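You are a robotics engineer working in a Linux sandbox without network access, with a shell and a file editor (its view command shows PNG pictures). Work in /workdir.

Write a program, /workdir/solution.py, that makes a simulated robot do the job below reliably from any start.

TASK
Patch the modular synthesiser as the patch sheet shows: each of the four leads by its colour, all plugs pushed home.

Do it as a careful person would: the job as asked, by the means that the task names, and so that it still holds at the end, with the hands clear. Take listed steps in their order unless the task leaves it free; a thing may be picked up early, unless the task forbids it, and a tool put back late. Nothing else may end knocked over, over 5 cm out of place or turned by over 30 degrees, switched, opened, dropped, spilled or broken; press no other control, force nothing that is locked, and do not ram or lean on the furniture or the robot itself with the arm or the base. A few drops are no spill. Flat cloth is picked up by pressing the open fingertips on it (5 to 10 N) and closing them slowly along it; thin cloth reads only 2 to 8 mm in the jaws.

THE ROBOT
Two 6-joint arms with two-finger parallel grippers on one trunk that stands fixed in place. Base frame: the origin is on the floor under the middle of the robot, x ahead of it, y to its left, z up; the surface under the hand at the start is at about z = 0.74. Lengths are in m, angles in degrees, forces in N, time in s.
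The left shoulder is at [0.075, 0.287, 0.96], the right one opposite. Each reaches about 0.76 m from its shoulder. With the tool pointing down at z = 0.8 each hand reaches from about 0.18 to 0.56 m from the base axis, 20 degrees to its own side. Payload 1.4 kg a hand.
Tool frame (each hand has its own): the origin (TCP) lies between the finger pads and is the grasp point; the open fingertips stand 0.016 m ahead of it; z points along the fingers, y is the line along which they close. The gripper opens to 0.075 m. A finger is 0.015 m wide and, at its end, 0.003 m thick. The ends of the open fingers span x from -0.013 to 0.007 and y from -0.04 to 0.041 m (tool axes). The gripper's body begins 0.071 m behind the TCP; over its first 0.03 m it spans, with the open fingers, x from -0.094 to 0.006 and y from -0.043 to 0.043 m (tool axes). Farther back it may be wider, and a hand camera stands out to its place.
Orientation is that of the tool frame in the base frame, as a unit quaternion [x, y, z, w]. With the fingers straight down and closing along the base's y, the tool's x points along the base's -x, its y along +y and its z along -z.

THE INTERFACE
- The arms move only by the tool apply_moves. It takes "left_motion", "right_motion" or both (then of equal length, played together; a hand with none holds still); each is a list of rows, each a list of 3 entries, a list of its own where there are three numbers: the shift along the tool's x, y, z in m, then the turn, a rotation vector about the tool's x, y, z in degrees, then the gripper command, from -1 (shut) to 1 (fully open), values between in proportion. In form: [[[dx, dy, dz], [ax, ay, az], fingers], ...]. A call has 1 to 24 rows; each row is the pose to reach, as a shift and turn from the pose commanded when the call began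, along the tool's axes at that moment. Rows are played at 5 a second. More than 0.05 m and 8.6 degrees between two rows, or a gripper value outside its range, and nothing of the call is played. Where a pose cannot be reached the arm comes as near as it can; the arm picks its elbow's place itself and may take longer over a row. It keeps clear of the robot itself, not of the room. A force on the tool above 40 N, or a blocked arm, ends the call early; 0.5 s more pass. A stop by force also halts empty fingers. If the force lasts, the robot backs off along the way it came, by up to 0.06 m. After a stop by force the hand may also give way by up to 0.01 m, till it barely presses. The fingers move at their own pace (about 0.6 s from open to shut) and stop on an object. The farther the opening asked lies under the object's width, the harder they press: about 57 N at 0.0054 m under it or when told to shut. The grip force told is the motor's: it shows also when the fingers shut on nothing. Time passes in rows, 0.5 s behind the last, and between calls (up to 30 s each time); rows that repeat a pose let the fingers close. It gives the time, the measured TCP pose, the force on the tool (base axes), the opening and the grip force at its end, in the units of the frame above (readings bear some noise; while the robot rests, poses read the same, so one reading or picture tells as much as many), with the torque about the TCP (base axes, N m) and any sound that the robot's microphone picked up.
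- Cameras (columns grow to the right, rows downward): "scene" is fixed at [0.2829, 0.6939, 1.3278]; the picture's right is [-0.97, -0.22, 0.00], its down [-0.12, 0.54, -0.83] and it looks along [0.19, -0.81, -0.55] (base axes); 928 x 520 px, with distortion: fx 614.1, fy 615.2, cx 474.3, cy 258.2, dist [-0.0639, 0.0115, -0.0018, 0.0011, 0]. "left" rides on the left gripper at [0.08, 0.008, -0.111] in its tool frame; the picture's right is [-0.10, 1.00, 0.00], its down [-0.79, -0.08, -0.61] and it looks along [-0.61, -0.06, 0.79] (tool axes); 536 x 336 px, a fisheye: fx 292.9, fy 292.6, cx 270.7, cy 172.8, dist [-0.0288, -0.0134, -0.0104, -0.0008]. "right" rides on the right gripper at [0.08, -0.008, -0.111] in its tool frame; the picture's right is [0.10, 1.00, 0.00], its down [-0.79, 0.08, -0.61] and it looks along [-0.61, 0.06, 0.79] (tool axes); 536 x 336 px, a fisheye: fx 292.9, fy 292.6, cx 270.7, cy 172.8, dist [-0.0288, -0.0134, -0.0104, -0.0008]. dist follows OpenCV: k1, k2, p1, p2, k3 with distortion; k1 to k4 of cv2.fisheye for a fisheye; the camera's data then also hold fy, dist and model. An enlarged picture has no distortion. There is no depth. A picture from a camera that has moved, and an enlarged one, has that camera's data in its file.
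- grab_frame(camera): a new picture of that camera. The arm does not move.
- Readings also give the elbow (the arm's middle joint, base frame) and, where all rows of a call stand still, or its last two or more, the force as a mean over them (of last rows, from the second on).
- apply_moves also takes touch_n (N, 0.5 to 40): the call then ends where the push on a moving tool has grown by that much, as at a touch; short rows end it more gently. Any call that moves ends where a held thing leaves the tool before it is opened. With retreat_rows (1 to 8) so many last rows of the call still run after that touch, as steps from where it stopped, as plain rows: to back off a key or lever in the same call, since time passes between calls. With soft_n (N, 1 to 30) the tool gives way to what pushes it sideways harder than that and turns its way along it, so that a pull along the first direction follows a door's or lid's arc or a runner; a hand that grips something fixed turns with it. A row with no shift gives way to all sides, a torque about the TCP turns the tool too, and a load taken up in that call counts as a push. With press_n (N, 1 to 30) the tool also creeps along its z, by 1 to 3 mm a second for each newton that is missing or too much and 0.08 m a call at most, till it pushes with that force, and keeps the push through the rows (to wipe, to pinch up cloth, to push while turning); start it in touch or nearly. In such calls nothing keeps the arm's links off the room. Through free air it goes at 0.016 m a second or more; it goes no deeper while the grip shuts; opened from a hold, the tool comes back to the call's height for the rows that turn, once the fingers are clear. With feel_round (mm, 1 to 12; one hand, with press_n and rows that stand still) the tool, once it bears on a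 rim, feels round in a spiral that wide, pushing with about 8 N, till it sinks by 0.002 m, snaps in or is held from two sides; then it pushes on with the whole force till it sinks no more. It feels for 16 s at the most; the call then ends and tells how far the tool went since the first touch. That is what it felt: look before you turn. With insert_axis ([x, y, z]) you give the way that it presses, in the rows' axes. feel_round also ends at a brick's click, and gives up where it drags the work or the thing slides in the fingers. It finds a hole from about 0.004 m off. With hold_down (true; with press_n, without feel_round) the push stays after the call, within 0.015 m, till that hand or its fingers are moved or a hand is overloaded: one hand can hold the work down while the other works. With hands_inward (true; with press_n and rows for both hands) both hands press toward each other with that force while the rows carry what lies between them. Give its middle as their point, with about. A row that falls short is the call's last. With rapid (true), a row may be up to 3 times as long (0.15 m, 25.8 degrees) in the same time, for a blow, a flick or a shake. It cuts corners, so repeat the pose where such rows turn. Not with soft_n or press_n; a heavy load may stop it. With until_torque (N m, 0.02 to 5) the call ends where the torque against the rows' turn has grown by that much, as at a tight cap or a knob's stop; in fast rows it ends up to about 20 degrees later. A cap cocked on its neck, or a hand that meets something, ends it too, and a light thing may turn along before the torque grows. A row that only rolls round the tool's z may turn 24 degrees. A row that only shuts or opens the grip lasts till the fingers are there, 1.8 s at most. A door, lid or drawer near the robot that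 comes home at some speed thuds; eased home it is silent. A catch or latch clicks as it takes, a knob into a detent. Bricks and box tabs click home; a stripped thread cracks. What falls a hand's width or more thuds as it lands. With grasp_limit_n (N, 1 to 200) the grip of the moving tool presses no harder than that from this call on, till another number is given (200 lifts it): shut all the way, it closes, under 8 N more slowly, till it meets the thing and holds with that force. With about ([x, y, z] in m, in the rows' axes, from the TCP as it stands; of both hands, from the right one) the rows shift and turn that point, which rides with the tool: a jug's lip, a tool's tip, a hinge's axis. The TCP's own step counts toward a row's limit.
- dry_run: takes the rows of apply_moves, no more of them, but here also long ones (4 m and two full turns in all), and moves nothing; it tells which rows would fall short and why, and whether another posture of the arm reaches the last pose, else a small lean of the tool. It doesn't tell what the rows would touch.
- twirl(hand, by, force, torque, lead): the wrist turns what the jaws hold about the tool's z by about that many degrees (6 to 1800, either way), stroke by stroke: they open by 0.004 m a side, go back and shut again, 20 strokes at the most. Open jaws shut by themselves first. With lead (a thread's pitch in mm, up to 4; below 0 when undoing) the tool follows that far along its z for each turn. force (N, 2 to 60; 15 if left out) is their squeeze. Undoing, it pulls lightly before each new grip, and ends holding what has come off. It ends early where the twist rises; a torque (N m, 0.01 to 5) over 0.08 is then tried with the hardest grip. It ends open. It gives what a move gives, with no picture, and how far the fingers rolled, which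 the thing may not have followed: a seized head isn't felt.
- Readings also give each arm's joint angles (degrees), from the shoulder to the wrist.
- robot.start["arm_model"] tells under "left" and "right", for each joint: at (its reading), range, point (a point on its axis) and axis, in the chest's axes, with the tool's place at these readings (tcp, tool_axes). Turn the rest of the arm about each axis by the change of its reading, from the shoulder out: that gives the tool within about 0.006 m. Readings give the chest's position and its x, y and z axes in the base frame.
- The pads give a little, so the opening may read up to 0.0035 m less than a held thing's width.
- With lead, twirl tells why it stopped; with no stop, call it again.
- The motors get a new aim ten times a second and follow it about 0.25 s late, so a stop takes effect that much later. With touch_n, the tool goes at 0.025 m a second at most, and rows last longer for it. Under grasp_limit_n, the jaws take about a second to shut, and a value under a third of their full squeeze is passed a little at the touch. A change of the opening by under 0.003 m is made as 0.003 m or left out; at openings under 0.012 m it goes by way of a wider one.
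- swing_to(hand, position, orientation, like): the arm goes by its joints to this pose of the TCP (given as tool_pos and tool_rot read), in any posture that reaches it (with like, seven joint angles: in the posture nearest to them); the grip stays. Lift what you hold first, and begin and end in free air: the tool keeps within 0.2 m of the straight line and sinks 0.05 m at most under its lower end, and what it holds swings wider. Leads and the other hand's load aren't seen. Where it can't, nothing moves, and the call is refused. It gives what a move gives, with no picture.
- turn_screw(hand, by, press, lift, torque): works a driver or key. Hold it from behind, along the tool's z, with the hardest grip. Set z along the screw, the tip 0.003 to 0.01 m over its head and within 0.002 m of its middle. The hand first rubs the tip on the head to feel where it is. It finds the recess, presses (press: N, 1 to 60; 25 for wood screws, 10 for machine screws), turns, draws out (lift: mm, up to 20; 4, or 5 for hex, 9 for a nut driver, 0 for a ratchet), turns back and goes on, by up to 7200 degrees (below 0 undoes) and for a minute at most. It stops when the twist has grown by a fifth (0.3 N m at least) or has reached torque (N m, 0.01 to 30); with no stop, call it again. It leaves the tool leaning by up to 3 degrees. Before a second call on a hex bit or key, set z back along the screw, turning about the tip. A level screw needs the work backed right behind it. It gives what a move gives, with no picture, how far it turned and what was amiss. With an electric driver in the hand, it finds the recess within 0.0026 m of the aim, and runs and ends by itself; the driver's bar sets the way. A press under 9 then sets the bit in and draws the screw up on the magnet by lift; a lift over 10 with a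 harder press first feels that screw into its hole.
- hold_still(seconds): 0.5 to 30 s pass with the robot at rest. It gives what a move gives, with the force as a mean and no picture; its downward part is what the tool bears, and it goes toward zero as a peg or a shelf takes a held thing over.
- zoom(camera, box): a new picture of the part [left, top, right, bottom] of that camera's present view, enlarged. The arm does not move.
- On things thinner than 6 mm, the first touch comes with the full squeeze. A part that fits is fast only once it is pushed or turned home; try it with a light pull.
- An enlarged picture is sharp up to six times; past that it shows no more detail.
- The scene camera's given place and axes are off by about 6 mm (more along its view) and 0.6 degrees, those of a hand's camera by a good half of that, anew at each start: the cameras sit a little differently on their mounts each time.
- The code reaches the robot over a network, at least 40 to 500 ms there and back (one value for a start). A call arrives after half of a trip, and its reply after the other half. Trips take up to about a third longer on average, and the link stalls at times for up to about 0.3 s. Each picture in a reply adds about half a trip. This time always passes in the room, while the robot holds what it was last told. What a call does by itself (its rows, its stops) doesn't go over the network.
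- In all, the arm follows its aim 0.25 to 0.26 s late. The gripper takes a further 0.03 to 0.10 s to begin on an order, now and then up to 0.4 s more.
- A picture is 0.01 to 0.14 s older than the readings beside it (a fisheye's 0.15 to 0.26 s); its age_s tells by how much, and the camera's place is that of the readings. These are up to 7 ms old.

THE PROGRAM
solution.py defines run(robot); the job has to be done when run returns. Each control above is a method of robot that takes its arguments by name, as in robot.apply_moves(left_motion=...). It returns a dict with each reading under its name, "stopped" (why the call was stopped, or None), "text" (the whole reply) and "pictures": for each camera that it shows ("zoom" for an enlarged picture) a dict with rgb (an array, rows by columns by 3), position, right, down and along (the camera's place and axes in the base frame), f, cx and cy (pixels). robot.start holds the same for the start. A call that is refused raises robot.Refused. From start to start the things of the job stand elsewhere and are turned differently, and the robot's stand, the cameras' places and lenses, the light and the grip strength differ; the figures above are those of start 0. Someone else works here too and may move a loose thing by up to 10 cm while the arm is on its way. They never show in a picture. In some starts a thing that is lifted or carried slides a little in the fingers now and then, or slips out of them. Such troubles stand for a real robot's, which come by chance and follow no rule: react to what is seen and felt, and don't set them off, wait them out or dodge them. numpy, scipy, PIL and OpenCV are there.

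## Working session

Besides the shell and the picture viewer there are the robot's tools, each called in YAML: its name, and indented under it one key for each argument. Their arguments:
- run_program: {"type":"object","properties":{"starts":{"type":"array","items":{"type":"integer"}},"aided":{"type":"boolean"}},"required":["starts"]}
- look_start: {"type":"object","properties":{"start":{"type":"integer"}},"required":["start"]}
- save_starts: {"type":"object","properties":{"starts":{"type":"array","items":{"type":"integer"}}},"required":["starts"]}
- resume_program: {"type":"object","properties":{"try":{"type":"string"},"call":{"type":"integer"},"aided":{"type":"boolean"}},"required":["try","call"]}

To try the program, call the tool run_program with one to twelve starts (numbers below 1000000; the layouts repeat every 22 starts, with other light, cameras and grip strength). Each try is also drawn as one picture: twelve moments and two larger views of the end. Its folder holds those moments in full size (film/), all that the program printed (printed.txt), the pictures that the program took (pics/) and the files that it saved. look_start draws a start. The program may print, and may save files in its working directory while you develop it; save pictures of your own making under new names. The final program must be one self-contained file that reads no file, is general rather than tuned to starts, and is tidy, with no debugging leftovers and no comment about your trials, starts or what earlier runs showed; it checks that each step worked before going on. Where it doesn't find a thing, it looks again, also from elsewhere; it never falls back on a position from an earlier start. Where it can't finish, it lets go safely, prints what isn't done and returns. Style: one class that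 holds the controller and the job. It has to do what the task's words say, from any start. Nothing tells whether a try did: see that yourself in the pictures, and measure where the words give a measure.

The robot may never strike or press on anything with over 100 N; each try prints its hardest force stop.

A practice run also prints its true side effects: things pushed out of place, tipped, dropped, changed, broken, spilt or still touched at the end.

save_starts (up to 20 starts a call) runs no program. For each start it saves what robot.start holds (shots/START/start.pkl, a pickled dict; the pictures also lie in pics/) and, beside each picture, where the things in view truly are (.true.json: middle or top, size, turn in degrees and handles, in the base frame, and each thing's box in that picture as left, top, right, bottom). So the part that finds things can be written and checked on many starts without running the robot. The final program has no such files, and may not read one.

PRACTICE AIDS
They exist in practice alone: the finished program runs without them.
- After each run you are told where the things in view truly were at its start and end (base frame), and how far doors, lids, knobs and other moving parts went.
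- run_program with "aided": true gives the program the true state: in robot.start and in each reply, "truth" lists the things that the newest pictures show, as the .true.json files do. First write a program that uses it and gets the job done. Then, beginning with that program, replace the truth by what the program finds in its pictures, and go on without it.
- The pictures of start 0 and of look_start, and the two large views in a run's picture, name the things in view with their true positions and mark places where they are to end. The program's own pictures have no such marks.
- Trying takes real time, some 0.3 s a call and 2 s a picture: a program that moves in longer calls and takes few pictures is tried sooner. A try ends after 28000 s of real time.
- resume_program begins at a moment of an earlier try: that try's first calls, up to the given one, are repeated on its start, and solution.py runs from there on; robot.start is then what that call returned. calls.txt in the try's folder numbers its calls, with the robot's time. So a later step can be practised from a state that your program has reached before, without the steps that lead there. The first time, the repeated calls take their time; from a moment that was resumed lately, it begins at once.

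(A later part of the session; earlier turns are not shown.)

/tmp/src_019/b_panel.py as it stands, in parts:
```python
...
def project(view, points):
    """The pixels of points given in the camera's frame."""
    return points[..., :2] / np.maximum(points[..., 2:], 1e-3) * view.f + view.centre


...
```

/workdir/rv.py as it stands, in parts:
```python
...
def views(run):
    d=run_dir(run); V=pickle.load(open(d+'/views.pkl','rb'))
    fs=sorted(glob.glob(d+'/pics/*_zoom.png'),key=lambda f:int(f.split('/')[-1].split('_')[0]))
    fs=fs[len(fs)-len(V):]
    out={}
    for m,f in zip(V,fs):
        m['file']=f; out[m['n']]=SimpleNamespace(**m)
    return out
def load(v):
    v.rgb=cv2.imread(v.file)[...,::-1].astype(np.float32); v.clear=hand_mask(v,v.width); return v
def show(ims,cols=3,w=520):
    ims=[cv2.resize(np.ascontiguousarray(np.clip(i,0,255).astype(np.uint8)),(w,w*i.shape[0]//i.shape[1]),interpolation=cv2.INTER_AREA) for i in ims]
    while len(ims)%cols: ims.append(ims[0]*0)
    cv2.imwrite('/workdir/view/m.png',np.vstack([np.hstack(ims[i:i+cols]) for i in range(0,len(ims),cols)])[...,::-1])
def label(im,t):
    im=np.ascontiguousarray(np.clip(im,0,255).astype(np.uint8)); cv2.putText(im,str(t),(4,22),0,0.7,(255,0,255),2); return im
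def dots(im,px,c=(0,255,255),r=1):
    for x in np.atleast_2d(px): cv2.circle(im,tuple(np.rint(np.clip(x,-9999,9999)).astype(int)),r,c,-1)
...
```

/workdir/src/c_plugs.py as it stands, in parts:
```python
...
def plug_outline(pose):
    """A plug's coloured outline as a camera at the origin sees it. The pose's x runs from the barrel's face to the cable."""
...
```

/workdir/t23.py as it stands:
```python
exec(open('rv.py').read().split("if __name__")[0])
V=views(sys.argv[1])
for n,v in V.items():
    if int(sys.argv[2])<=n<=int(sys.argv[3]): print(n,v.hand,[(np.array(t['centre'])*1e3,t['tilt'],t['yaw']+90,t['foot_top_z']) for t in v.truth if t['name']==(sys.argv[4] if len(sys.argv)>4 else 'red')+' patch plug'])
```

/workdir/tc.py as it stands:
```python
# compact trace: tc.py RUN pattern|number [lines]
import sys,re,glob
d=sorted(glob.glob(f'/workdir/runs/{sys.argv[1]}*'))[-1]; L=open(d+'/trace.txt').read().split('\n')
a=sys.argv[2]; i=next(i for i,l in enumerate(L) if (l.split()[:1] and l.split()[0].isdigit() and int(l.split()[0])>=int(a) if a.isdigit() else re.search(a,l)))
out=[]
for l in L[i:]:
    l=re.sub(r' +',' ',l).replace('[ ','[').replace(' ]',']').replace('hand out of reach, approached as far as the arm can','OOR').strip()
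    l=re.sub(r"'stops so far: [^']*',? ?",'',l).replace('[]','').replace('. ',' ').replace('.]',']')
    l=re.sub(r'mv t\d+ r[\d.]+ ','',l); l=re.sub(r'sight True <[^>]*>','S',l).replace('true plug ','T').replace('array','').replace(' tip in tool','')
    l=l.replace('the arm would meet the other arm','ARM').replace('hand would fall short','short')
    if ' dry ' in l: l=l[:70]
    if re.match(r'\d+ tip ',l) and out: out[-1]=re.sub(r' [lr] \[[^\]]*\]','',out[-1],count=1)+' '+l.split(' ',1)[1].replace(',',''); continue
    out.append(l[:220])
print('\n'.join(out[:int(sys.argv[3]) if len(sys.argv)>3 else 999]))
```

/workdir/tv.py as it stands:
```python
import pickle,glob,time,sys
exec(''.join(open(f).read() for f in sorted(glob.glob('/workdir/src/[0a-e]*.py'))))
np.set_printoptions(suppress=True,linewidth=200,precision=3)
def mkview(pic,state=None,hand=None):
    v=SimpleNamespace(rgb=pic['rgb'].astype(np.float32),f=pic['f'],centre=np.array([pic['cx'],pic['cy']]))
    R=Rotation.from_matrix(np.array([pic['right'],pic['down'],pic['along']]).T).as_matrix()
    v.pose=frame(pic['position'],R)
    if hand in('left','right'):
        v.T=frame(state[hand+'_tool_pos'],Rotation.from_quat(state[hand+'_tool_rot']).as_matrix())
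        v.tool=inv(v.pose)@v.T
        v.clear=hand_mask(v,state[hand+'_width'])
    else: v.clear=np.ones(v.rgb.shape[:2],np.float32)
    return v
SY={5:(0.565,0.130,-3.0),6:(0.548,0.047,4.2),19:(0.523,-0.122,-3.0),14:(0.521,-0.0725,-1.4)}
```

run_program:
  starts: [101,102,105,106,108,109,111,117]
  aided: true

```text
start 101: the program ran to its end; ended at 219 s after 173 calls; force stops 0; side effects: ms blue lead a is still touched; picture: runs/022_start101/film.png
truly, at the start (base frame, m): red synthesiser lead middle [0.456, 0.112, 0.743]; red patch plug middle [0.366, 0.14, 0.745], turned -94.0 degrees; red patch plug middle [0.363, 0.096, 0.745], turned -94.0 degrees; yellow synthesiser lead middle [0.514, -0.3, 0.743]; yellow patch plug middle [0.42, -0.3, 0.745], turned -77.0 degrees; yellow patch plug middle [0.43, -0.342, 0.745], turned -77.0 degrees; green synthesiser lead middle [0.484, 0.191, 0.742]; green patch plug middle [0.428, 0.235, 0.745], turned -104.0 degrees; green patch plug middle [0.417, 0.192, 0.745], turned -104.0 degrees; blue synthesiser lead middle [0.463, -0.117, 0.743]; blue patch plug middle [0.372, -0.096, 0.745], turned -90.0 degrees; blue patch plug middle [0.372, -0.14, 0.745], turned -90.0 degrees; filter knob middle [0.571, 0.097, 0.805], turned to 0.0 degrees (shut -135.0, open 135.0); oscillator knob middle [0.571, 0.157, 0.805], turned to 0.0 degrees (shut -135.0, open 135.0); wave knob middle [0.571, 0.037, 0.805], turned to 0.0 degrees (shut -135.0, open 135.0); modular synthesiser middle [0.549, 0.037, 0.77], turned -90.0 degrees
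truly, at the end (base frame, m): red synthesiser lead middle [0.544, 0.147, 0.901]; red patch plug middle [0.54, 0.178, 0.811], turned -87.0 degrees; red patch plug middle [0.535, 0.118, 0.811], turned -51.0 degrees; yellow synthesiser lead middle [0.514, -0.3, 0.743]; yellow patch plug middle [0.42, -0.3, 0.745], turned -77.0 degrees; yellow patch plug middle [0.43, -0.342, 0.745], turned -77.0 degrees; green synthesiser lead middle [0.484, 0.192, 0.743]; green patch plug middle [0.428, 0.235, 0.745], turned -104.0 degrees; green patch plug middle [0.417, 0.194, 0.745], turned -104.0 degrees; blue synthesiser lead middle [0.385, -0.021, 0.747]; blue patch plug middle [0.343, 0.087, 0.76], turned -62.0 degrees; blue patch plug middle [0.488, -0.111, 0.745], turned -126.0 degrees; modular synthesiser middle [0.539, 0.043, 0.773], turned -95.0 degrees; wave knob middle [0.562, 0.041, 0.807], turned to -0.0 degrees (shut -135.0, open 135.0); filter knob middle [0.567, 0.101, 0.807], turned to -0.0 degrees (shut -135.0, open 135.0); envelope knob middle [0.557, -0.019, 0.808], turned to -0.0 degrees (shut -135.0, open 135.0)
truly, parts that move: filter knob turns from -135 (shut) to 135 (open) degrees: 0 at the start, 0 to 0 on the way, -0 at the end; oscillator knob turns from -135 (shut) to 135 (open) degrees: 0 at the start, 0 to 0 on the way, 0 at the end; wave knob turns from -135 (shut) to 135 (open) degrees: 0 at the start, 0 to 0 on the way, -0 at the end; amplifier knob turns from -135 (shut) to 135 (open) degrees: 0 at the start, 0 to 0 on the way, -0 at the end; envelope knob turns from -135 (shut) to 135 (open) degrees: 0 at the start, 0 to 0 on the way, -0 at the end
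The blue lead: the lead does not come out from under the synthesiser.
FAILED RuntimeError('the left hand did not get where it was sent')
calls 173 real 427

start 102: the program ran to its end; ended at 262 s after 241 calls; force stops 0; side effects: ms red lead a is still touched; picture: runs/022_start102/film.png
truly, at the start (base frame, m): red synthesiser lead middle [0.482, 0.02, 0.742]; red patch plug middle [0.398, 0.062, 0.745], turned -103.0 degrees; red patch plug middle [0.388, 0.019, 0.745], turned -103.0 degrees; yellow synthesiser lead middle [0.377, -0.285, 0.743]; yellow patch plug middle [0.29, -0.251, 0.745], turned -98.0 degrees; yellow patch plug middle [0.283, -0.294, 0.745], turned -98.0 degrees; green synthesiser lead middle [0.388, 0.121, 0.743]; green patch plug middle [0.331, 0.196, 0.745], turned -129.0 degrees; green patch plug middle [0.304, 0.162, 0.745], turned -129.0 degrees; blue synthesiser lead middle [0.422, -0.144, 0.743]; blue patch plug middle [0.328, -0.138, 0.745], turned -80.0 degrees; blue patch plug middle [0.336, -0.182, 0.745], turned -80.0 degrees; amplifier knob middle [0.54, -0.192, 0.805], turned to -0.0 degrees (shut -135.0, open 135.0); envelope knob middle [0.541, -0.132, 0.805], turned to -0.0 degrees (shut -135.0, open 135.0); oscillator knob middle [0.546, 0.047, 0.805], turned to -0.0 degrees (shut -135.0, open 135.0); wave knob middle [0.543, -0.073, 0.805], turned to -0.0 degrees (shut -135.0, open 135.0)
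truly, at the end (base frame, m): red synthesiser lead middle [0.521, 0.018, 0.909]; red patch plug middle [0.511, 0.064, 0.835], turned -95.0 degrees; red patch plug middle [0.511, 0.003, 0.808], turned -59.0 degrees; yellow synthesiser lead middle [0.377, -0.285, 0.743]; yellow patch plug middle [0.29, -0.251, 0.745], turned -98.0 degrees; yellow patch plug middle [0.283, -0.294, 0.745], turned -98.0 degrees; green synthesiser lead middle [0.389, 0.123, 0.743]; green patch plug middle [0.331, 0.196, 0.745], turned -129.0 degrees; green patch plug middle [0.303, 0.162, 0.745], turned -127.0 degrees; blue synthesiser lead middle [0.422, -0.144, 0.743]; blue patch plug middle [0.328, -0.138, 0.745], turned -80.0 degrees; blue patch plug middle [0.336, -0.182, 0.745], turned -80.0 degrees; oscillator knob middle [0.546, 0.047, 0.805], turned to 0.0 degrees (shut -135.0, open 135.0); filter knob middle [0.544, -0.013, 0.805], turned to 0.0 degrees (shut -135.0, open 135.0); wave knob middle [0.543, -0.073, 0.805], turned to 0.0 degrees (shut -135.0, open 135.0); modular synthesiser middle [0.521, -0.072, 0.77], turned -91.0 degrees
truly, parts that move: amplifier knob turns from -135 (shut) to 135 (open) degrees: -0 at the start, -0 to -0 on the way, -0 at the end; envelope knob turns from -135 (shut) to 135 (open) degrees: -0 at the start, -0 to -0 on the way, -0 at the end; oscillator knob turns from -135 (shut) to 135 (open) degrees: -0 at the start, -0 to -0 on the way, 0 at the end; wave knob turns from -135 (shut) to 135 (open) degrees: -0 at the start, -0 to -0 on the way, 0 at the end; filter knob turns from -135 (shut) to 135 (open) degrees: -0 at the start, -0 to -0 on the way, 0 at the end
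The red lead: a red plug does not go into its jack.
FAILED RuntimeError('a red plug does not go into its jack')
calls 241 real 539

start 105: the program ran to its end; ended at 1088 s after 820 calls; force stops 0; side effects: none; picture: runs/022_start105/film.png
truly, at the start (base frame, m): red synthesiser lead middle [0.4, -0.034, 0.743]; red patch plug middle [0.313, 0.002, 0.745], turned -99.0 degrees; red patch plug middle [0.307, -0.042, 0.745], turned -99.0 degrees; yellow synthesiser lead middle [0.418, -0.269, 0.743]; yellow patch plug middle [0.334, -0.226, 0.745], turned -104.0 degrees; yellow patch plug middle [0.324, -0.268, 0.745], turned -104.0 degrees; green synthesiser lead middle [0.331, 0.064, 0.743]; green patch plug middle [0.241, 0.093, 0.745], turned -94.0 degrees; green patch plug middle [0.238, 0.049, 0.745], turned -94.0 degrees; blue synthesiser lead middle [0.473, -0.179, 0.743]; blue patch plug middle [0.395, -0.135, 0.745], turned -114.0 degrees; blue patch plug middle [0.377, -0.175, 0.745], turned -114.0 degrees; amplifier knob middle [0.541, -0.207, 0.805], turned to 0.0 degrees (shut -135.0, open 135.0); envelope knob middle [0.548, -0.147, 0.805], turned to 0.0 degrees (shut -135.0, open 135.0); oscillator knob middle [0.566, 0.032, 0.805], turned to 0.0 degrees (shut -135.0, open 135.0); filter knob middle [0.56, -0.028, 0.805], turned to 0.0 degrees (shut -135.0, open 135.0)
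truly, at the end (base frame, m): red synthesiser lead middle [0.532, 0.023, 0.899]; red patch plug middle [0.534, 0.051, 0.808], turned -96.0 degrees; red patch plug middle [0.528, -0.009, 0.808], turned -94.0 degrees; yellow synthesiser lead middle [0.505, -0.044, 0.899]; yellow patch plug middle [0.493, -0.021, 0.808], turned -117.0 degrees; yellow patch plug middle [0.521, -0.069, 0.808], turned -92.0 degrees; green synthesiser lead middle [0.492, -0.173, 0.898]; green patch plug middle [0.512, -0.158, 0.808], turned -98.0 degrees; green patch plug middle [0.474, -0.2, 0.808], turned -75.0 degrees; blue synthesiser lead middle [0.514, -0.113, 0.891]; blue patch plug middle [0.524, -0.039, 0.808], turned -123.0 degrees; blue patch plug middle [0.509, -0.188, 0.808], turned -97.0 degrees; oscillator knob middle [0.566, 0.032, 0.805], turned to 0.0 degrees (shut -135.0, open 135.0); amplifier knob middle [0.541, -0.207, 0.805], turned to -0.0 degrees (shut -135.0, open 135.0); filter knob middle [0.56, -0.028, 0.805], turned to -0.0 degrees (shut -135.0, open 135.0); envelope knob middle [0.547, -0.147, 0.805], turned to 0.0 degrees (shut -135.0, open 135.0)
truly, parts that move: amplifier knob turns from -135 (shut) to 135 (open) degrees: 0 at the start, 0 to 0 on the way, -0 at the end; envelope knob turns from -135 (shut) to 135 (open) degrees: 0 at the start, 0 to 0 on the way, 0 at the end; oscillator knob turns from -135 (shut) to 135 (open) degrees: 0 at the start, 0 to 0 on the way, 0 at the end; filter knob turns from -135 (shut) to 135 (open) degrees: 0 at the start, 0 to 0 on the way, -0 at the end; wave knob turns from -135 (shut) to 135 (open) degrees: 0 at the start, 0 to 0 on the way, -0 at the end
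calls 820 real 2045

start 106: the program ran to its end; ended at 134 s after 104 calls; force stops 0; side effects: ms red lead a is still touched; ms red lead b is still touched; ms red lead is still touched; picture: runs/022_start106/film.png
truly, at the start (base frame, m): red synthesiser lead middle [0.47, 0.147, 0.742]; red patch plug middle [0.381, 0.118, 0.745], turned -59.0 degrees; red patch plug middle [0.404, 0.079, 0.746], turned -57.0 degrees; yellow synthesiser lead middle [0.347, -0.202, 0.743]; yellow patch plug middle [0.255, -0.18, 0.745], turned -90.0 degrees; yellow patch plug middle [0.255, -0.224, 0.745], turned -90.0 degrees; green synthesiser lead middle [0.448, 0.204, 0.745]; green patch plug middle [0.391, 0.278, 0.745], turned -127.0 degrees; green patch plug middle [0.357, 0.235, 0.745], turned -122.0 degrees; blue synthesiser lead middle [0.429, -0.127, 0.743]; blue patch plug middle [0.354, -0.072, 0.745], turned -113.0 degrees; blue patch plug middle [0.337, -0.112, 0.745], turned -113.0 degrees; oscillator knob middle [0.54, 0.113, 0.805], turned to -0.0 degrees (shut -135.0, open 135.0); filter knob middle [0.54, 0.053, 0.805], turned to -0.0 degrees (shut -135.0, open 135.0); amplifier knob middle [0.543, -0.127, 0.805], turned to -0.0 degrees (shut -135.0, open 135.0); envelope knob middle [0.542, -0.067, 0.805], turned to -0.0 degrees (shut -135.0, open 135.0)
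truly, at the end (base frame, m): red synthesiser lead middle [0.357, -0.053, 0.876]; red patch plug middle [0.373, 0.074, 0.864], turned -35.0 degrees; red patch plug middle [0.277, -0.095, 0.863], turned 77.0 degrees; yellow synthesiser lead middle [0.347, -0.202, 0.743]; yellow patch plug middle [0.255, -0.18, 0.745], turned -90.0 degrees; yellow patch plug middle [0.255, -0.224, 0.745], turned -90.0 degrees; green synthesiser lead middle [0.465, 0.221, 0.743]; green patch plug middle [0.391, 0.278, 0.745], turned -117.0 degrees; green patch plug middle [0.378, 0.25, 0.745], turned -121.0 degrees; blue synthesiser lead middle [0.43, -0.128, 0.743]; blue patch plug middle [0.354, -0.072, 0.745], turned -113.0 degrees; blue patch plug middle [0.337, -0.113, 0.745], turned -113.0 degrees; filter knob middle [0.525, 0.052, 0.805], turned to 0.0 degrees (shut -135.0, open 135.0); oscillator knob middle [0.522, 0.111, 0.805], turned to 0.0 degrees (shut -135.0, open 135.0); modular synthesiser middle [0.507, -0.01, 0.77], turned -86.0 degrees; wave knob middle [0.529, -0.008, 0.805], turned to 0.0 degrees (shut -135.0, open 135.0)
truly, parts that move: oscillator knob turns from -135 (shut) to 135 (open) degrees: -0 at the start, -0 to -0 on the way, 0 at the end; filter knob turns from -135 (shut) to 135 (open) degrees: -0 at the start, -0 to -0 on the way, 0 at the end; amplifier knob turns from -135 (shut) to 135 (open) degrees: -0 at the start, -0 to -0 on the way, 0 at the end; envelope knob turns from -135 (shut) to 135 (open) degrees: -0 at the start, -0 to -0 on the way, 0 at the end; wave knob turns from -135 (shut) to 135 (open) degrees: -0 at the start, -0 to -0 on the way, 0 at the end
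The red lead: the left hand did not get where it was sent.
FAILED RuntimeError('the left hand did not get where it was sent')
calls 104 real 297

start 108: the program ran to its end; ended at 138 s after 136 calls; force stops 0; side effects: ms red lead a is still touched; picture: runs/022_start108/film.png
truly, at the start (base frame, m): red synthesiser lead middle [0.336, 0.17, 0.743]; red patch plug middle [0.244, 0.192, 0.745], turned -90.0 degrees; red patch plug middle [0.244, 0.148, 0.745], turned -90.0 degrees; yellow synthesiser lead middle [0.418, -0.188, 0.743]; yellow patch plug middle [0.338, -0.138, 0.745], turned -109.0 degrees; yellow patch plug middle [0.324, -0.18, 0.745], turned -109.0 degrees; green synthesiser lead middle [0.398, 0.282, 0.743]; green patch plug middle [0.305, 0.273, 0.745], turned -71.0 degrees; green patch plug middle [0.319, 0.232, 0.745], turned -71.0 degrees; blue synthesiser lead middle [0.338, 0.036, 0.743]; blue patch plug middle [0.247, 0.056, 0.745], turned -89.0 degrees; blue patch plug middle [0.248, 0.012, 0.745], turned -89.0 degrees; amplifier knob middle [0.54, -0.052, 0.805], turned to -0.0 degrees (shut -135.0, open 135.0); oscillator knob middle [0.539, 0.188, 0.805], turned to -0.0 degrees (shut -135.0, open 135.0); envelope knob middle [0.54, 0.008, 0.805], turned to -0.0 degrees (shut -135.0, open 135.0); filter knob middle [0.539, 0.128, 0.805], turned to -0.0 degrees (shut -135.0, open 135.0)
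truly, at the end (base frame, m): red synthesiser lead middle [0.498, 0.16, 0.918]; red patch plug middle [0.464, 0.209, 0.855], turned -81.0 degrees; red patch plug middle [0.505, 0.143, 0.808], turned -66.0 degrees; yellow synthesiser lead middle [0.418, -0.188, 0.743]; yellow patch plug middle [0.338, -0.138, 0.745], turned -109.0 degrees; yellow patch plug middle [0.324, -0.18, 0.745], turned -109.0 degrees; green synthesiser lead middle [0.398, 0.282, 0.743]; green patch plug middle [0.305, 0.273, 0.745], turned -71.0 degrees; green patch plug middle [0.319, 0.232, 0.745], turned -71.0 degrees; blue synthesiser lead middle [0.329, -0.013, 0.743]; blue patch plug middle [0.256, 0.049, 0.745], turned -118.0 degrees; blue patch plug middle [0.24, 0.01, 0.745], turned -119.0 degrees; oscillator knob middle [0.539, 0.188, 0.805], turned to 0.0 degrees (shut -135.0, open 135.0); filter knob middle [0.539, 0.128, 0.805], turned to 0.0 degrees (shut -135.0, open 135.0); wave knob middle [0.539, 0.068, 0.805], turned to 0.0 degrees (shut -135.0, open 135.0); modular synthesiser middle [0.517, 0.068, 0.77], turned -90.0 degrees
truly, parts that move: amplifier knob turns from -135 (shut) to 135 (open) degrees: -0 at the start, -0 to -0 on the way, -0 at the end; oscillator knob turns from -135 (shut) to 135 (open) degrees: -0 at the start, -0 to -0 on the way, 0 at the end; envelope knob turns from -135 (shut) to 135 (open) degrees: -0 at the start, -0 to -0 on the way, -0 at the end; filter knob turns from -135 (shut) to 135 (open) degrees: -0 at the start, -0 to -0 on the way, 0 at the end; wave knob turns from -135 (shut) to 135 (open) degrees: -0 at the start, -0 to -0 on the way, 0 at the end
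The red lead: the panel is not where it was.
FAILED RuntimeError('the panel is not where it was')
calls 136 real 247

start 109: the program ran to its end; ended at 772 s after 539 calls; force stops 0; side effects: none; picture: runs/022_start109/film.png
truly, at the start (base frame, m): red synthesiser lead middle [0.372, 0.075, 0.743]; red patch plug middle [0.279, 0.062, 0.745], turned -69.0 degrees; red patch plug middle [0.295, 0.021, 0.745], turned -69.0 degrees; yellow synthesiser lead middle [0.444, -0.306, 0.743]; yellow patch plug middle [0.366, -0.254, 0.745], turned -110.0 degrees; yellow patch plug middle [0.351, -0.295, 0.745], turned -110.0 degrees; green synthesiser lead middle [0.427, 0.186, 0.743]; green patch plug middle [0.338, 0.212, 0.745], turned -96.0 degrees; green patch plug middle [0.333, 0.168, 0.745], turned -96.0 degrees; blue synthesiser lead middle [0.359, -0.073, 0.743]; blue patch plug middle [0.266, -0.068, 0.745], turned -80.0 degrees; blue patch plug middle [0.273, -0.111, 0.745], turned -80.0 degrees; amplifier knob middle [0.55, -0.102, 0.805], turned to -0.0 degrees (shut -135.0, open 135.0); envelope knob middle [0.545, -0.042, 0.805], turned to -0.0 degrees (shut -135.0, open 135.0); oscillator knob middle [0.53, 0.138, 0.805], turned to -0.0 degrees (shut -135.0, open 135.0); wave knob middle [0.54, 0.018, 0.805], turned to -0.0 degrees (shut -135.0, open 135.0)
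truly, at the end (base frame, m): red synthesiser lead middle [0.498, 0.119, 0.899]; red patch plug middle [0.495, 0.15, 0.808], turned -86.0 degrees; red patch plug middle [0.5, 0.09, 0.808], turned -63.0 degrees; yellow synthesiser lead middle [0.491, 0.053, 0.899]; yellow patch plug middle [0.468, 0.072, 0.808], turned -109.0 degrees; yellow patch plug middle [0.505, 0.03, 0.808], turned -83.0 degrees; green synthesiser lead middle [0.493, -0.079, 0.899]; green patch plug middle [0.512, -0.06, 0.808], turned -88.0 degrees; green patch plug middle [0.483, -0.107, 0.808], turned -70.0 degrees; blue synthesiser lead middle [0.515, -0.016, 0.893]; blue patch plug middle [0.502, 0.06, 0.808], turned -129.0 degrees; blue patch plug middle [0.515, -0.089, 0.808], turned -86.0 degrees; oscillator knob middle [0.53, 0.138, 0.805], turned to -0.0 degrees (shut -135.0, open 135.0); filter knob middle [0.535, 0.078, 0.805], turned to -0.0 degrees (shut -135.0, open 135.0); amplifier knob middle [0.55, -0.102, 0.805], turned to -0.0 degrees (shut -135.0, open 135.0); wave knob middle [0.54, 0.018, 0.805], turned to -0.0 degrees (shut -135.0, open 135.0)
truly, parts that move: amplifier knob turns from -135 (shut) to 135 (open) degrees: -0 at the start, -0 to -0 on the way, -0 at the end; envelope knob turns from -135 (shut) to 135 (open) degrees: -0 at the start, -0 to -0 on the way, -0 at the end; oscillator knob turns from -135 (shut) to 135 (open) degrees: -0 at the start, -0 to -0 on the way, -0 at the end; wave knob turns from -135 (shut) to 135 (open) degrees: -0 at the start, -0 to -0 on the way, -0 at the end; filter knob turns from -135 (shut) to 135 (open) degrees: -0 at the start, -0 to -0 on the way, -0 at the end
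calls 539 real 1355

start 111: the program ran to its end; ended at 259 s after 182 calls; force stops 1, the hardest at 41 N; side effects: ms red lead a is still touched; ms red lead b is still touched; ms case is still touched; ms red lead is still touched; picture: runs/022_start111/film.png
truly, at the start (base frame, m): red synthesiser lead middle [0.458, 0.053, 0.743]; red patch plug middle [0.364, 0.055, 0.745], turned -78.0 degrees; red patch plug middle [0.374, 0.012, 0.745], turned -78.0 degrees; yellow synthesiser lead middle [0.352, -0.289, 0.743]; yellow patch plug middle [0.286, -0.221, 0.745], turned -122.0 degrees; yellow patch plug middle [0.263, -0.259, 0.745], turned -122.0 degrees; green synthesiser lead middle [0.399, 0.166, 0.743]; green patch plug middle [0.311, 0.199, 0.745], turned -97.0 degrees; green patch plug middle [0.306, 0.155, 0.745], turned -97.0 degrees; blue synthesiser lead middle [0.432, -0.147, 0.743]; blue patch plug middle [0.339, -0.134, 0.745], turned -85.0 degrees; blue patch plug middle [0.343, -0.178, 0.745], turned -85.0 degrees; amplifier knob middle [0.567, -0.176, 0.805], turned to 0.0 degrees (shut -135.0, open 135.0); envelope knob middle [0.56, -0.117, 0.805], turned to 0.0 degrees (shut -135.0, open 135.0); oscillator knob middle [0.54, 0.062, 0.805], turned to 0.0 degrees (shut -135.0, open 135.0); filter knob middle [0.547, 0.003, 0.805], turned to 0.0 degrees (shut -135.0, open 135.0)
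truly, at the end (base frame, m): red synthesiser lead middle [0.3, -0.019, 0.771]; red patch plug middle [0.27, 0.094, 0.746], turned -72.0 degrees; red patch plug middle [0.317, -0.098, 0.807], turned -77.0 degrees; yellow synthesiser lead middle [0.352, -0.289, 0.743]; yellow patch plug middle [0.286, -0.221, 0.745], turned -122.0 degrees; yellow patch plug middle [0.263, -0.259, 0.745], turned -122.0 degrees; green synthesiser lead middle [0.401, 0.174, 0.743]; green patch plug middle [0.311, 0.199, 0.745], turned -93.0 degrees; green patch plug middle [0.309, 0.156, 0.745], turned -92.0 degrees; blue synthesiser lead middle [0.432, -0.147, 0.743]; blue patch plug middle [0.339, -0.134, 0.745], turned -85.0 degrees; blue patch plug middle [0.343, -0.178, 0.745], turned -85.0 degrees; modular synthesiser middle [0.525, -0.062, 0.77], turned -81.0 degrees; wave knob middle [0.547, -0.059, 0.805], turned to 0.0 degrees (shut -135.0, open 135.0); filter knob middle [0.537, 0.001, 0.805], turned to 0.0 degrees (shut -135.0, open 135.0); envelope knob middle [0.556, -0.118, 0.805], turned to 0.0 degrees (shut -135.0, open 135.0)
truly, parts that move: amplifier knob turns from -135 (shut) to 135 (open) degrees: 0 at the start, 0 to 0 on the way, 0 at the end; envelope knob turns from -135 (shut) to 135 (open) degrees: 0 at the start, 0 to 0 on the way, 0 at the end; oscillator knob turns from -135 (shut) to 135 (open) degrees: 0 at the start, 0 to 0 on the way, 0 at the end; filter knob turns from -135 (shut) to 135 (open) degrees: 0 at the start, 0 to 0 on the way, 0 at the end; wave knob turns from -135 (shut) to 135 (open) degrees: 0 at the start, 0 to 0 on the way, 0 at the end
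The red lead: the right hand did not get where it was sent.
FAILED RuntimeError('the right hand did not get where it was sent')
calls 182 real 765

start 117: the program ran to its end; ended at 620 s after 580 calls; force stops 0; side effects: none; picture: runs/022_start117/film.png
truly, at the start (base frame, m): red synthesiser lead middle [0.381, 0.129, 0.743]; red patch plug middle [0.32, 0.199, 0.745], turned -126.0 degrees; red patch plug middle [0.293, 0.165, 0.745], turned -126.0 degrees; yellow synthesiser lead middle [0.453, -0.031, 0.743]; yellow patch plug middle [0.357, -0.047, 0.745], turned -62.0 degrees; yellow patch plug middle [0.405, -0.124, 0.745], turned -44.0 degrees; green synthesiser lead middle [0.484, 0.203, 0.743]; green patch plug middle [0.419, 0.27, 0.745], turned -122.0 degrees; green patch plug middle [0.396, 0.233, 0.745], turned -122.0 degrees; blue synthesiser lead middle [0.469, 0.007, 0.744]; blue patch plug middle [0.412, 0.076, 0.745], turned -125.0 degrees; blue patch plug middle [0.378, 0.046, 0.746], turned -123.0 degrees; oscillator knob middle [0.583, 0.19, 0.805], turned to 0.0 degrees (shut -135.0, open 135.0); filter knob middle [0.582, 0.13, 0.805], turned to 0.0 degrees (shut -135.0, open 135.0); wave knob middle [0.582, 0.07, 0.805], turned to 0.0 degrees (shut -135.0, open 135.0); modular synthesiser middle [0.559, 0.07, 0.771], turned -91.0 degrees
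truly, at the end (base frame, m): red synthesiser lead middle [0.55, 0.176, 0.899]; red patch plug middle [0.549, 0.205, 0.808], turned -78.0 degrees; red patch plug middle [0.548, 0.145, 0.808], turned -52.0 degrees; yellow synthesiser lead middle [0.528, 0.014, 0.807]; yellow patch plug middle [0.447, 0.036, 0.759], turned -85.0 degrees; yellow patch plug middle [0.452, -0.032, 0.775], turned -72.0 degrees; green synthesiser lead middle [0.484, 0.203, 0.743]; green patch plug middle [0.419, 0.27, 0.745], turned -122.0 degrees; green patch plug middle [0.396, 0.233, 0.745], turned -122.0 degrees; blue synthesiser lead middle [0.579, 0.043, 0.835]; blue patch plug middle [0.547, 0.115, 0.808], turned -88.0 degrees; blue patch plug middle [0.545, -0.035, 0.808], turned -84.0 degrees; oscillator knob middle [0.582, 0.19, 0.805], turned to 0.0 degrees (shut -135.0, open 135.0); filter knob middle [0.581, 0.13, 0.805], turned to 0.0 degrees (shut -135.0, open 135.0); wave knob middle [0.58, 0.07, 0.805], turned to 0.0 degrees (shut -135.0, open 135.0); modular synthesiser middle [0.558, 0.07, 0.77], turned -91.0 degrees
truly, parts that move: oscillator knob turns from -135 (shut) to 135 (open) degrees: 0 at the start, 0 to 0 on the way, 0 at the end; filter knob turns from -135 (shut) to 135 (open) degrees: 0 at the start, 0 to 0 on the way, 0 at the end; wave knob turns from -135 (shut) to 135 (open) degrees: 0 at the start, 0 to 0 on the way, 0 at the end; amplifier knob turns from -135 (shut) to 135 (open) degrees: 0 at the start, 0 to 0 on the way, 0 at the end; envelope knob turns from -135 (shut) to 135 (open) degrees: 0 at the start, 0 to 0 on the way, -0 at the end
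The blue lead: the right hand did not get where it was sent.
The yellow lead: the left hand got no hold of a yellow plug.
The yellow lead: the right hand got no hold of a yellow plug.
FAILED RuntimeError('gave up')
calls 580 real 1069
```

```bash
cd /workdir && python sm.py 022 | cut -c1-420
```

```text
022_start101
 R@20 rC g lC g | r@80 t2 h1 e0 n2 16/0 ok| l@107 t5 h1 e0 n1 12/0 ok g0.0 
 B@141 lC  [169 pull_free RuntimeError('the lead does not come out from under the synt]  [173 lay_down RuntimeError('the left hand did not get where it was sent')] 
022_start102
 R@20 rC g lC g | r@80 t2 h1 e0 n14 22/3.5 ok| l@119 t6 h1 e0 n34 29/-3.5 NO [241 seat RuntimeError('a red plug does not go into its jack')] 
022_start105
 R@20 lC g rC g | l@80 t4 h1 e0 n8 19/-2.0 ok g4.5 | r@113 t5 h3 e0 n2 16/0 ok g0.4 
 B@180 lC! rC lP rC! rC! rC g! rC g | l@321 t2 h1 e0 n14 22/3.5 ok g4.5 | r@360 t7 h1 e0 n3 19/0.0 ok
 Y@392 rC lP rC g! rC g! rC g | r@530 t8 h1 e0 n3 19/0.0 ok g-0.1 | l@568 t1 h1 e0 n2 16/0 ok g4.3 
 G@595 rP lC! lC g | l@672 t6 h1 e0 STOP@703  n16 22/-3.5 NO t6 h5 e0 n3 19/0.0 ok g3.7 | r@789 t1 h1 e0 n2 16/0 ok
022_start106
 R@20 rC g! rC g lP  STOP@101  [101 bring_lead RuntimeError('the left hand did not get where it was sent')] 
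022_start108
 R@20 rC g! rP lC g | r@108 t1 h1 e0 n1 12/0 ok g1.0 | l@134 [136 seat RuntimeError('the panel is not where it was')] 
022_start109
 R@20 rC g lC g | r@80 t1 h1 e0 n2 16/0 ok| l@115 t6 h1 e0 n2 16/0 ok g0.0 
 B@146 lC g rC g | l@200 t1 h1 e0 n2 16/0 ok g0.1 | r@233 t5 h1 e0 n3 19/0.0 ok
 Y@269 rC lP rC g | r@341 t6 h1 e0 n3 19/0.0 ok g3.2 | l@371 t0 h1 e0 n3 19/0.0 ok g0.1 
 G@397 rC g! rP lC g | l@477 t1 h1 e0 n7 19/0.0 ok g-0.1 | r@509 t5 h1 e0 n3 19/0.0 ok g0.3 
022_start111
 R@20 rC g lC g | r@82 t70 h1 e0 n34 29/-3.5 NO t70 h2 e0 STOP@173  n24 26/-3.5 NO [178 aim RuntimeError('the right hand did not get where it was sent')]  STOP@181 
022_start117
 R@20 lC rP lC g! lC g | r@135 t1 h1 e0 n7 19/0.0 ok g-0.0 | l@171 t4 h1 e0 n2 16/0 ok
 B@196 rC  [217 set_down RuntimeError('the right hand did not get where it was sent')] 
 B@224 rC g! rC g! rC g! rC! rC g lC g | r@384 t6 h1 e0 n4 19/2.0 ok g-0.1 | l@417 t2 h1 e0 n2 16/0 ok
 Y@442 lC! lC! lC! lC! lC! lC!  [496 take_plug RuntimeError('the left hand got no hold of a yellow plug')] 
 Y@499 rC! rC! rC! rC! rC! rC!  [577 take_plug RuntimeError('the right hand got no hold of a yellow plug')]  [580 patch_lead RuntimeError('gave up')] 
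```

```bash
cd /workdir && cat > t27.py <<'E'
exec(open('rv.py').read().split("if __name__")[0])
def scases(pre):
    out=[]
    for d in sorted(glob.glob('runs/'+pre+'*')):
        run=d.split('/')[1]
        for n,v in views(run).items():
            if hasattr(v,'side'): out.append((run,v))
    return out
if __name__=='__main__':
    ims=[]
    for run,v in scases('022')[::3]+[c for c in scases('022_start111')]:
        load(v); tool,held,c=v.side; g=inv(v.pose)@tool@held; im=label(v.rgb,f'{run[-3:]} {v.n}'); dots(im,project(v,plug_outline(g)[0]),(255,0,255),2); ims.append(im)
    print(len(ims),im.shape); show(ims[:10]+ims[-2:],4,300)
E
python t27.py
```

```text
12 (536, 536, 3)
```

View /workdir/view/m.png

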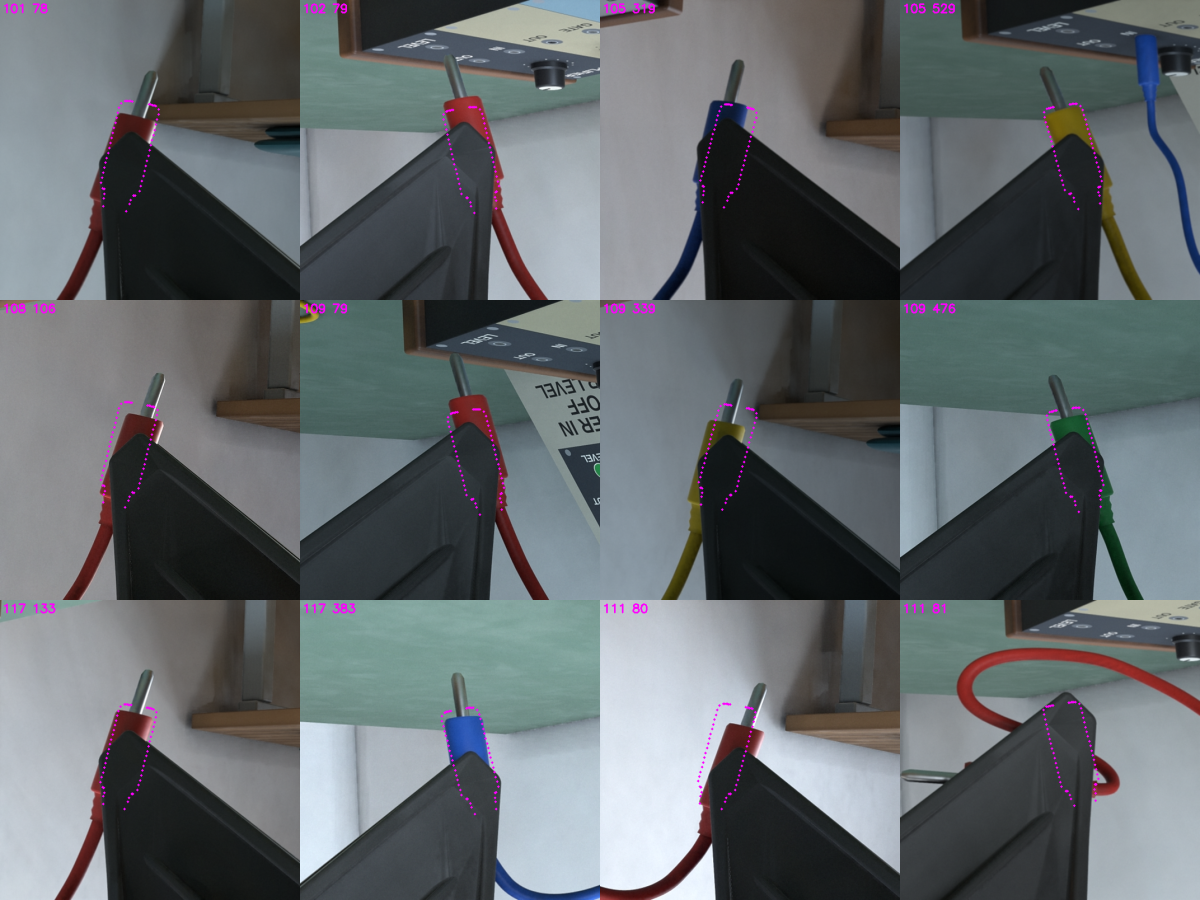

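```bash
cd /workdir && python tc.py 022_start111 36 22 | cut -c1-190; python t23.py 022_start111 30 84 | cut -c1-170; python tc.py 022_start111 77 8 | cut -c1-190
```

```text
36 3 r [375.2 14.1 758.6] [7.8 -1.1 -0.4] F[-0.2 0.7 2.1] w22.1 g0
36 > shut_on right red <[363.9 13.5 749.1] h13>
37 4 r [376.2 15.6 758.6] [7.8 -0.8 -0.1] F[0.7 1.8 1] w9.2 g57
38 inspect True [27.4 -0.3 10.2] axis -1.2 0.5
38 < shut_on True
38 < pick True
38 > pull_free right 0.0945
39 3 l [307.5 324.9 971] [0.1 -3.9 -1.1] F[-0.9 0.1 -1] w75.1 g0
40 3 r [376.9 16.7 794] [7.9 -0.3 0.3] F[-2.1 -2.5 -0.9] w9.2 g57
41 23 r [419 13.5 865] [12.6 17 -1.2] F[0.8 -0.1 -7] w8.8 g57
42 24 r [421.7 23.1 1026.9] [13.9 38.8 0.7] F[0.2 1.2 -8.9] w8.5 g57
43 11 r [435.1 23.6 1138.5] [8.9 57.1 6] F[-2.3 -2.7 -3.7] w8.5 g57
44 24 r [321.4 -21.5 866.4] [-4 10.6 0.1] F[1.5 1 -0.1] w8.5 g57
45 2 r [328.5 -31.7 851.6] [-5.4 9.6 0.1] F[0.4 0.2 -0.4] w8.5 g57
45 > resting_pose right right arr
45 < resting_pose <[274.1 -63.8 757.5] h165>
45 > set_down right <[274.1 -63.8 757.5] h165>
46 4 l [307.6 239.8 974] [-0.3 -4 -0.7] F[0.8 0.7 0.3] w75.1 g0
47 9 r [276.7 -63.4 773.5] [-20.6 -6.6 -1] F[-0.4 0.1 0.9] w8.5 g57
48 4 r [275.4 -60.7 765.1] [-21.2 -8.2 -0.7] F[0 0 8.3] w8.5 g57
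48 < set_down <[262.3 -54.3 752.7] h-15>
48 > regrip right red <[262.3 -54.3 752.7] h-15>
30 right [(array([364.,  55., 745.]), 90, 12.0, [0.74, 0.751]), (array([374.,  12., 745.]), 90, 12.0, [0.74, 0.751])]
33 right [(array([364.,  55., 745.]), 90, 12.0, [0.74, 0.751]), (array([374.,  12., 745.]), 90, 12.0, [0.74, 0.751])]
38 right [(array([364.,  55., 745.]), 90, 12.0, [0.74, 0.751]), (array([373.,  15., 745.]), 90, 13.0, [0.74, 0.751])]
54 right [(array([287.,  86., 754.]), 56, -56.0, [0.735, 0.773]), (array([289., -62., 772.]), 159, 26.0, [0.747, 0.797])]
57 left [(array([282.,  61., 749.]), 71, -68.0, [0.734, 0.764]), (array([ 289., -110.,  779.]), 159, 32.0, [0.754, 0.805])]
61 left [(array([282.,  61., 749.]), 71, -68.0, [0.734, 0.764]), (array([ 289., -110.,  779.]), 159, 32.0, [0.754, 0.804])]
64 left [(array([282.,  61., 749.]), 71, -68.0, [0.734, 0.764]), (array([ 289., -110.,  779.]), 159, 32.0, [0.754, 0.804])]
69 left [(array([282.,  61., 749.]), 71, -69.0, [0.734, 0.764]), (array([ 289., -110.,  779.]), 159, 32.0, [0.754, 0.804])]
78 left [(array([278.,  78., 746.]), 93, 23.0, [0.738, 0.754]), (array([292., -70., 777.]), 159, 32.0, [0.752, 0.802])]
80 right [(array([382., 108., 869.]), 14, 268.0, [0.844, 0.894]), (array([368., -33., 887.]), 80, 15.0, [0.876, 0.899])]
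81 left [(array([382., 108., 869.]), 14, 268.0, [0.844, 0.894]), (array([368., -33., 887.]), 80, 15.0, [0.876, 0.899])]
84 right [(array([414., 145., 859.]), 4, -86.0, [0.835, 0.884]), (array([452.,   0., 865.]), 71, 13.0, [0.85, 0.88])]
77 4 l [286.8 81.8 761.8] [15.3 -31.3 -0.2] F[0.7 -0.5 2.6] w8.8 g57
78 inspect True [23.1 -0.1 27.2] axis 30.0 0.4
78 < shut_on True
78 < regrip True
78 > plug_in red
78 > bring_lead red right [-12 75 0]
79 20 l [376.9 113.2 876.7] [-25.3 48.4 -0.4] F[0 -1 -0.3] w8.8 g57 r [378.2 -30.1 874.4] [17.8 48.4 4.3] F[0.3 0.8 -0.4] w8.8 g21
79 > gauge_lean left red
```

```bash
cd /workdir && python tc.py 022_start106 90 22 | cut -c1-190; python t23.py 022_start106 20 104 | cut -c1-170; python tc.py 022_start101 157 22 | cut -c1-190
```

```text
90 5 l [370 70 790.2] [-148.4 -27.9 -1.4] F[-1 1.9 0.1] w60.0 g0
91 plug_near <[390.3 68.8 747.2] h-150> err [4.6 -0.1 2.2] 180 tilt 0.2 true 0
93 4 l [371.9 68.4 767.9] [-148.3 -28.4 -1.3] F[-0.3 0.2 0.2] w34.0 g0
94 plug_near <[391.4 68.3 748.6] h-152> err [5.6 -0.4 3.3] 179 tilt -1.9 true 0
96 2 l [373.8 67.2 764.5] [-149.9 -28.4 -1.6] F[0 -0.3 -0.4] w22.0 g0
97 4 l [372.8 67.4 753.3] [-149.8 -28.5 -1.3] F[-2.5 0.8 4.2] w22.0 g0
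97 > shut_on left red <[391.4 68.3 748.6] h-152>
98 4 l [373.2 68.2 753.7] [-150 -28.6 -1.5] F[-1.3 -0.3 2.8] w8.9 g52
99 inspect True [24.5 -0.2 26.6] axis 28.5 0.5
99 < shut_on True
99 < pick True
99 > plug_in red
99 > bring_lead red right [-12 75 0]
100 24 l [369.7 77.4 830.7] [-128.3 -23.5 -1.5] F[-2.1 2.4 0.4] w8.7 g52 r [283.1 -97.4 836.3] [-5.1 -26.7 2.3] F[0.9 -0.7 -0.6] w9.1 g52 ['left OOR: row 8 (row 8: ARM; short by 0.003 m and 
101 20 l [369.5 76.5 831.1] [-128.4 -23.5 -1.4] F[0.3 0 0.2] w8.7 g52 r [283.2 -97.6 836.2] [-5.1 -26.7 2.3] F[0.1 -0.5 0.1] w8.9 g52 stopped in row 1 (left hand): the arm was blocked (arm n
101 ! bring_lead RuntimeError('the left hand did not get where it was sent')
101 ! plug_in RuntimeError('the left hand did not get where it was sent')
101 > lay_down
102 4 l [369.1 78.4 871.9] [-128.5 -23.6 -2] F[0.4 0.8 -0.2] w8.7 g52 r [282.9 -97.9 878.3] [-5.3 -26.9 2.2] F[0 -0.2 0.4] w8.9 g52 
103 24 l [368.5 76.6 874.5] [-128 -23.4 -1.7] F[-1.4 2.5 -0.3] w8.7 g52 r [283 -98 878.2] [-5.3 -26.9 2.2] F[1.1 -0.3 -0.6] w8.9 g52 ['left OOR: row 1 (row 1: ARM; short by 0.004 m and 6.0 d
104 22 l [369.6 77.5 874.8] [-127.7 -23.4 -1.6] F[-0.9 0.7 -0.3] w8.7 g52 r [283.2 -97.9 874.6] [-5.3 -26.7 2.2] F[-0.7 -0.4 0.4] w8.9 g52 ['left OOR: row 1 (row 1: ARM; short by 0.007 m and
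104 ! lay_down RuntimeError('the left hand did not get where it was sent')
20 left [(array([381., 118., 745.]), 90, 31.0, [0.74, 0.751]), (array([404.,  79., 746.]), 91, 33.0, [0.74, 0.752])]
22 left [(array([381., 118., 745.]), 90, 31.0, [0.74, 0.751]), (array([404.,  79., 746.]), 91, 33.0, [0.74, 0.752])]
23 right [(array([381., 118., 745.]), 90, 31.0, [0.74, 0.751]), (array([404.,  79., 746.]), 91, 33.0, [0.74, 0.752])]
25 left [(array([381., 118., 745.]), 90, 31.0, [0.74, 0.751]), (array([404.,  79., 746.]), 91, 33.0, [0.74, 0.752])]
26 right [(array([381., 118., 745.]), 90, 31.0, [0.74, 0.751]), (array([404.,  79., 746.]), 91, 33.0, [0.74, 0.752])]
30 right [(array([381., 118., 745.]), 90, 31.0, [0.74, 0.751]), (array([404.,  79., 746.]), 91, 33.0, [0.74, 0.752])]
33 right [(array([381., 118., 745.]), 90, 31.0, [0.74, 0.751]), (array([404.,  79., 746.]), 91, 33.0, [0.74, 0.752])]
38 right [(array([381., 118., 745.]), 90, 31.0, [0.74, 0.751]), (array([404.,  80., 746.]), 91, 32.0, [0.74, 0.752])]
57 left [(array([302., 116., 748.]), 74, -57.0, [0.734, 0.762]), (array([324., -44., 748.]), 75, -16.0, [0.736, 0.76])]
58 right [(array([302., 116., 748.]), 74, -57.0, [0.734, 0.762]), (array([324., -44., 748.]), 75, -16.0, [0.736, 0.76])]
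63 right [(array([302., 116., 748.]), 74, -57.0, [0.734, 0.762]), (array([324., -44., 748.]), 75, -16.0, [0.736, 0.76])]
66 right [(array([302., 116., 748.]), 74, -57.0, [0.734, 0.762]), (array([325., -43., 748.]), 75, -16.0, [0.736, 0.76])]
73 right [(array([302., 116., 748.]), 74, -58.0, [0.734, 0.762]), (array([328., -44., 748.]), 77, -17.0, [0.737, 0.758])]
83 right [(array([382.,  80., 745.]), 90, 9.0, [0.738, 0.753]), (array([258., -60., 750.]), 108, 159.0, [0.737, 0.764])]
86 left [(array([377.,  64., 745.]), 90, 30.0, [0.738, 0.753]), (array([ 268., -105.,  762.]), 108, 165.0, [0.748, 0.776])]
91 left [(array([377.,  64., 745.]), 90, 30.0, [0.738, 0.753]), (array([ 268., -105.,  762.]), 108, 164.0, [0.748, 0.776])]
94 left [(array([377.,  64., 745.]), 90, 29.0, [0.738, 0.752]), (array([ 268., -105.,  762.]), 108, 164.0, [0.748, 0.776])]
99 left [(array([379.,  64., 747.]), 98, 48.0, [0.737, 0.757]), (array([ 268., -105.,  762.]), 108, 164.0, [0.748, 0.776])]
157 3 l [370.2 -96.8 759.6] [1.3 9.6 -0.3] F[0.5 1.1 2.9] w21.7 g0
157 > shut_on left blue <[351.4 -105.6 750] h-1>
158 4 l [371.3 -98.9 759.5] [1.5 9.9 -1] F[1.2 -0.8 2.1] w9.0 g58
159 inspect True [26.7 0.1 6] axis -12.5 0.0
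159 < shut_on True
159 < pick True
159 > pull_free left -0.1255
160 2 r [321.4 -370.9 969.4] [-5.8 -1.1 0.1] F[0.6 -0.6 -0.8] w75.0 g0
161 3 l [376.3 -98.7 792.3] [1.7 10.5 -0.8] F[1.4 1.1 -1.4] w9.0 g58
162 2 l [378.3 -98.4 799.2] [2 10.8 -0.8] F[1.9 1.3 -2.6] w9.0 g58
163 24 l [446 -57.4 858.8] [-10.2 18 -0.7] F[6.6 -6.1 -6.4] w8.4 g58
164 4 l [445.5 -55.9 872.1] [-10.3 17 -0.1] F[-1 0.5 -9.3] w8.4 g58
165 24 l [445.7 -58.2 1012.1] [-14.1 35.4 2.7] F[4.8 -6.8 -7.9] w8.4 g59
166 11 l [448.9 -61.2 1078.1] [-17.6 43.9 4.7] F[2.4 -2.5 -8.9] w8.4 g58
167 2 l [448.9 -61.2 1078] [-17.6 43.9 4.7] F[1.6 -2.1 -7.7] w8.4 g58
168 2 l [448.9 -61.2 1078.1] [-17.6 43.9 4.7] F[1.7 -2.9 -8.8] w8.4 g58
169 2 l [448.8 -61.2 1078.1] [-17.6 43.9 4.7] F[1.6 -2.7 -9.1] w8.4 g58
169 ! pull_free RuntimeError('the lead does not come out from under the synthesiser')
169 ! take_plug RuntimeError('the lead does not come out from under the synthesiser')
169 ! take_lead RuntimeError('the lead does not come out from under the synthesiser')
169 > lay_down
170 2 l [448.8 -61.2 1078.1] [-17.6 43.9 4.7] F[1.2 -2.3 -7.5] w8.4 g58 r [321.5 -371.1 969.4] [-5.8 -1.1 0.1] F[-0.1 0.5 -1.1] w75.0 g0
```

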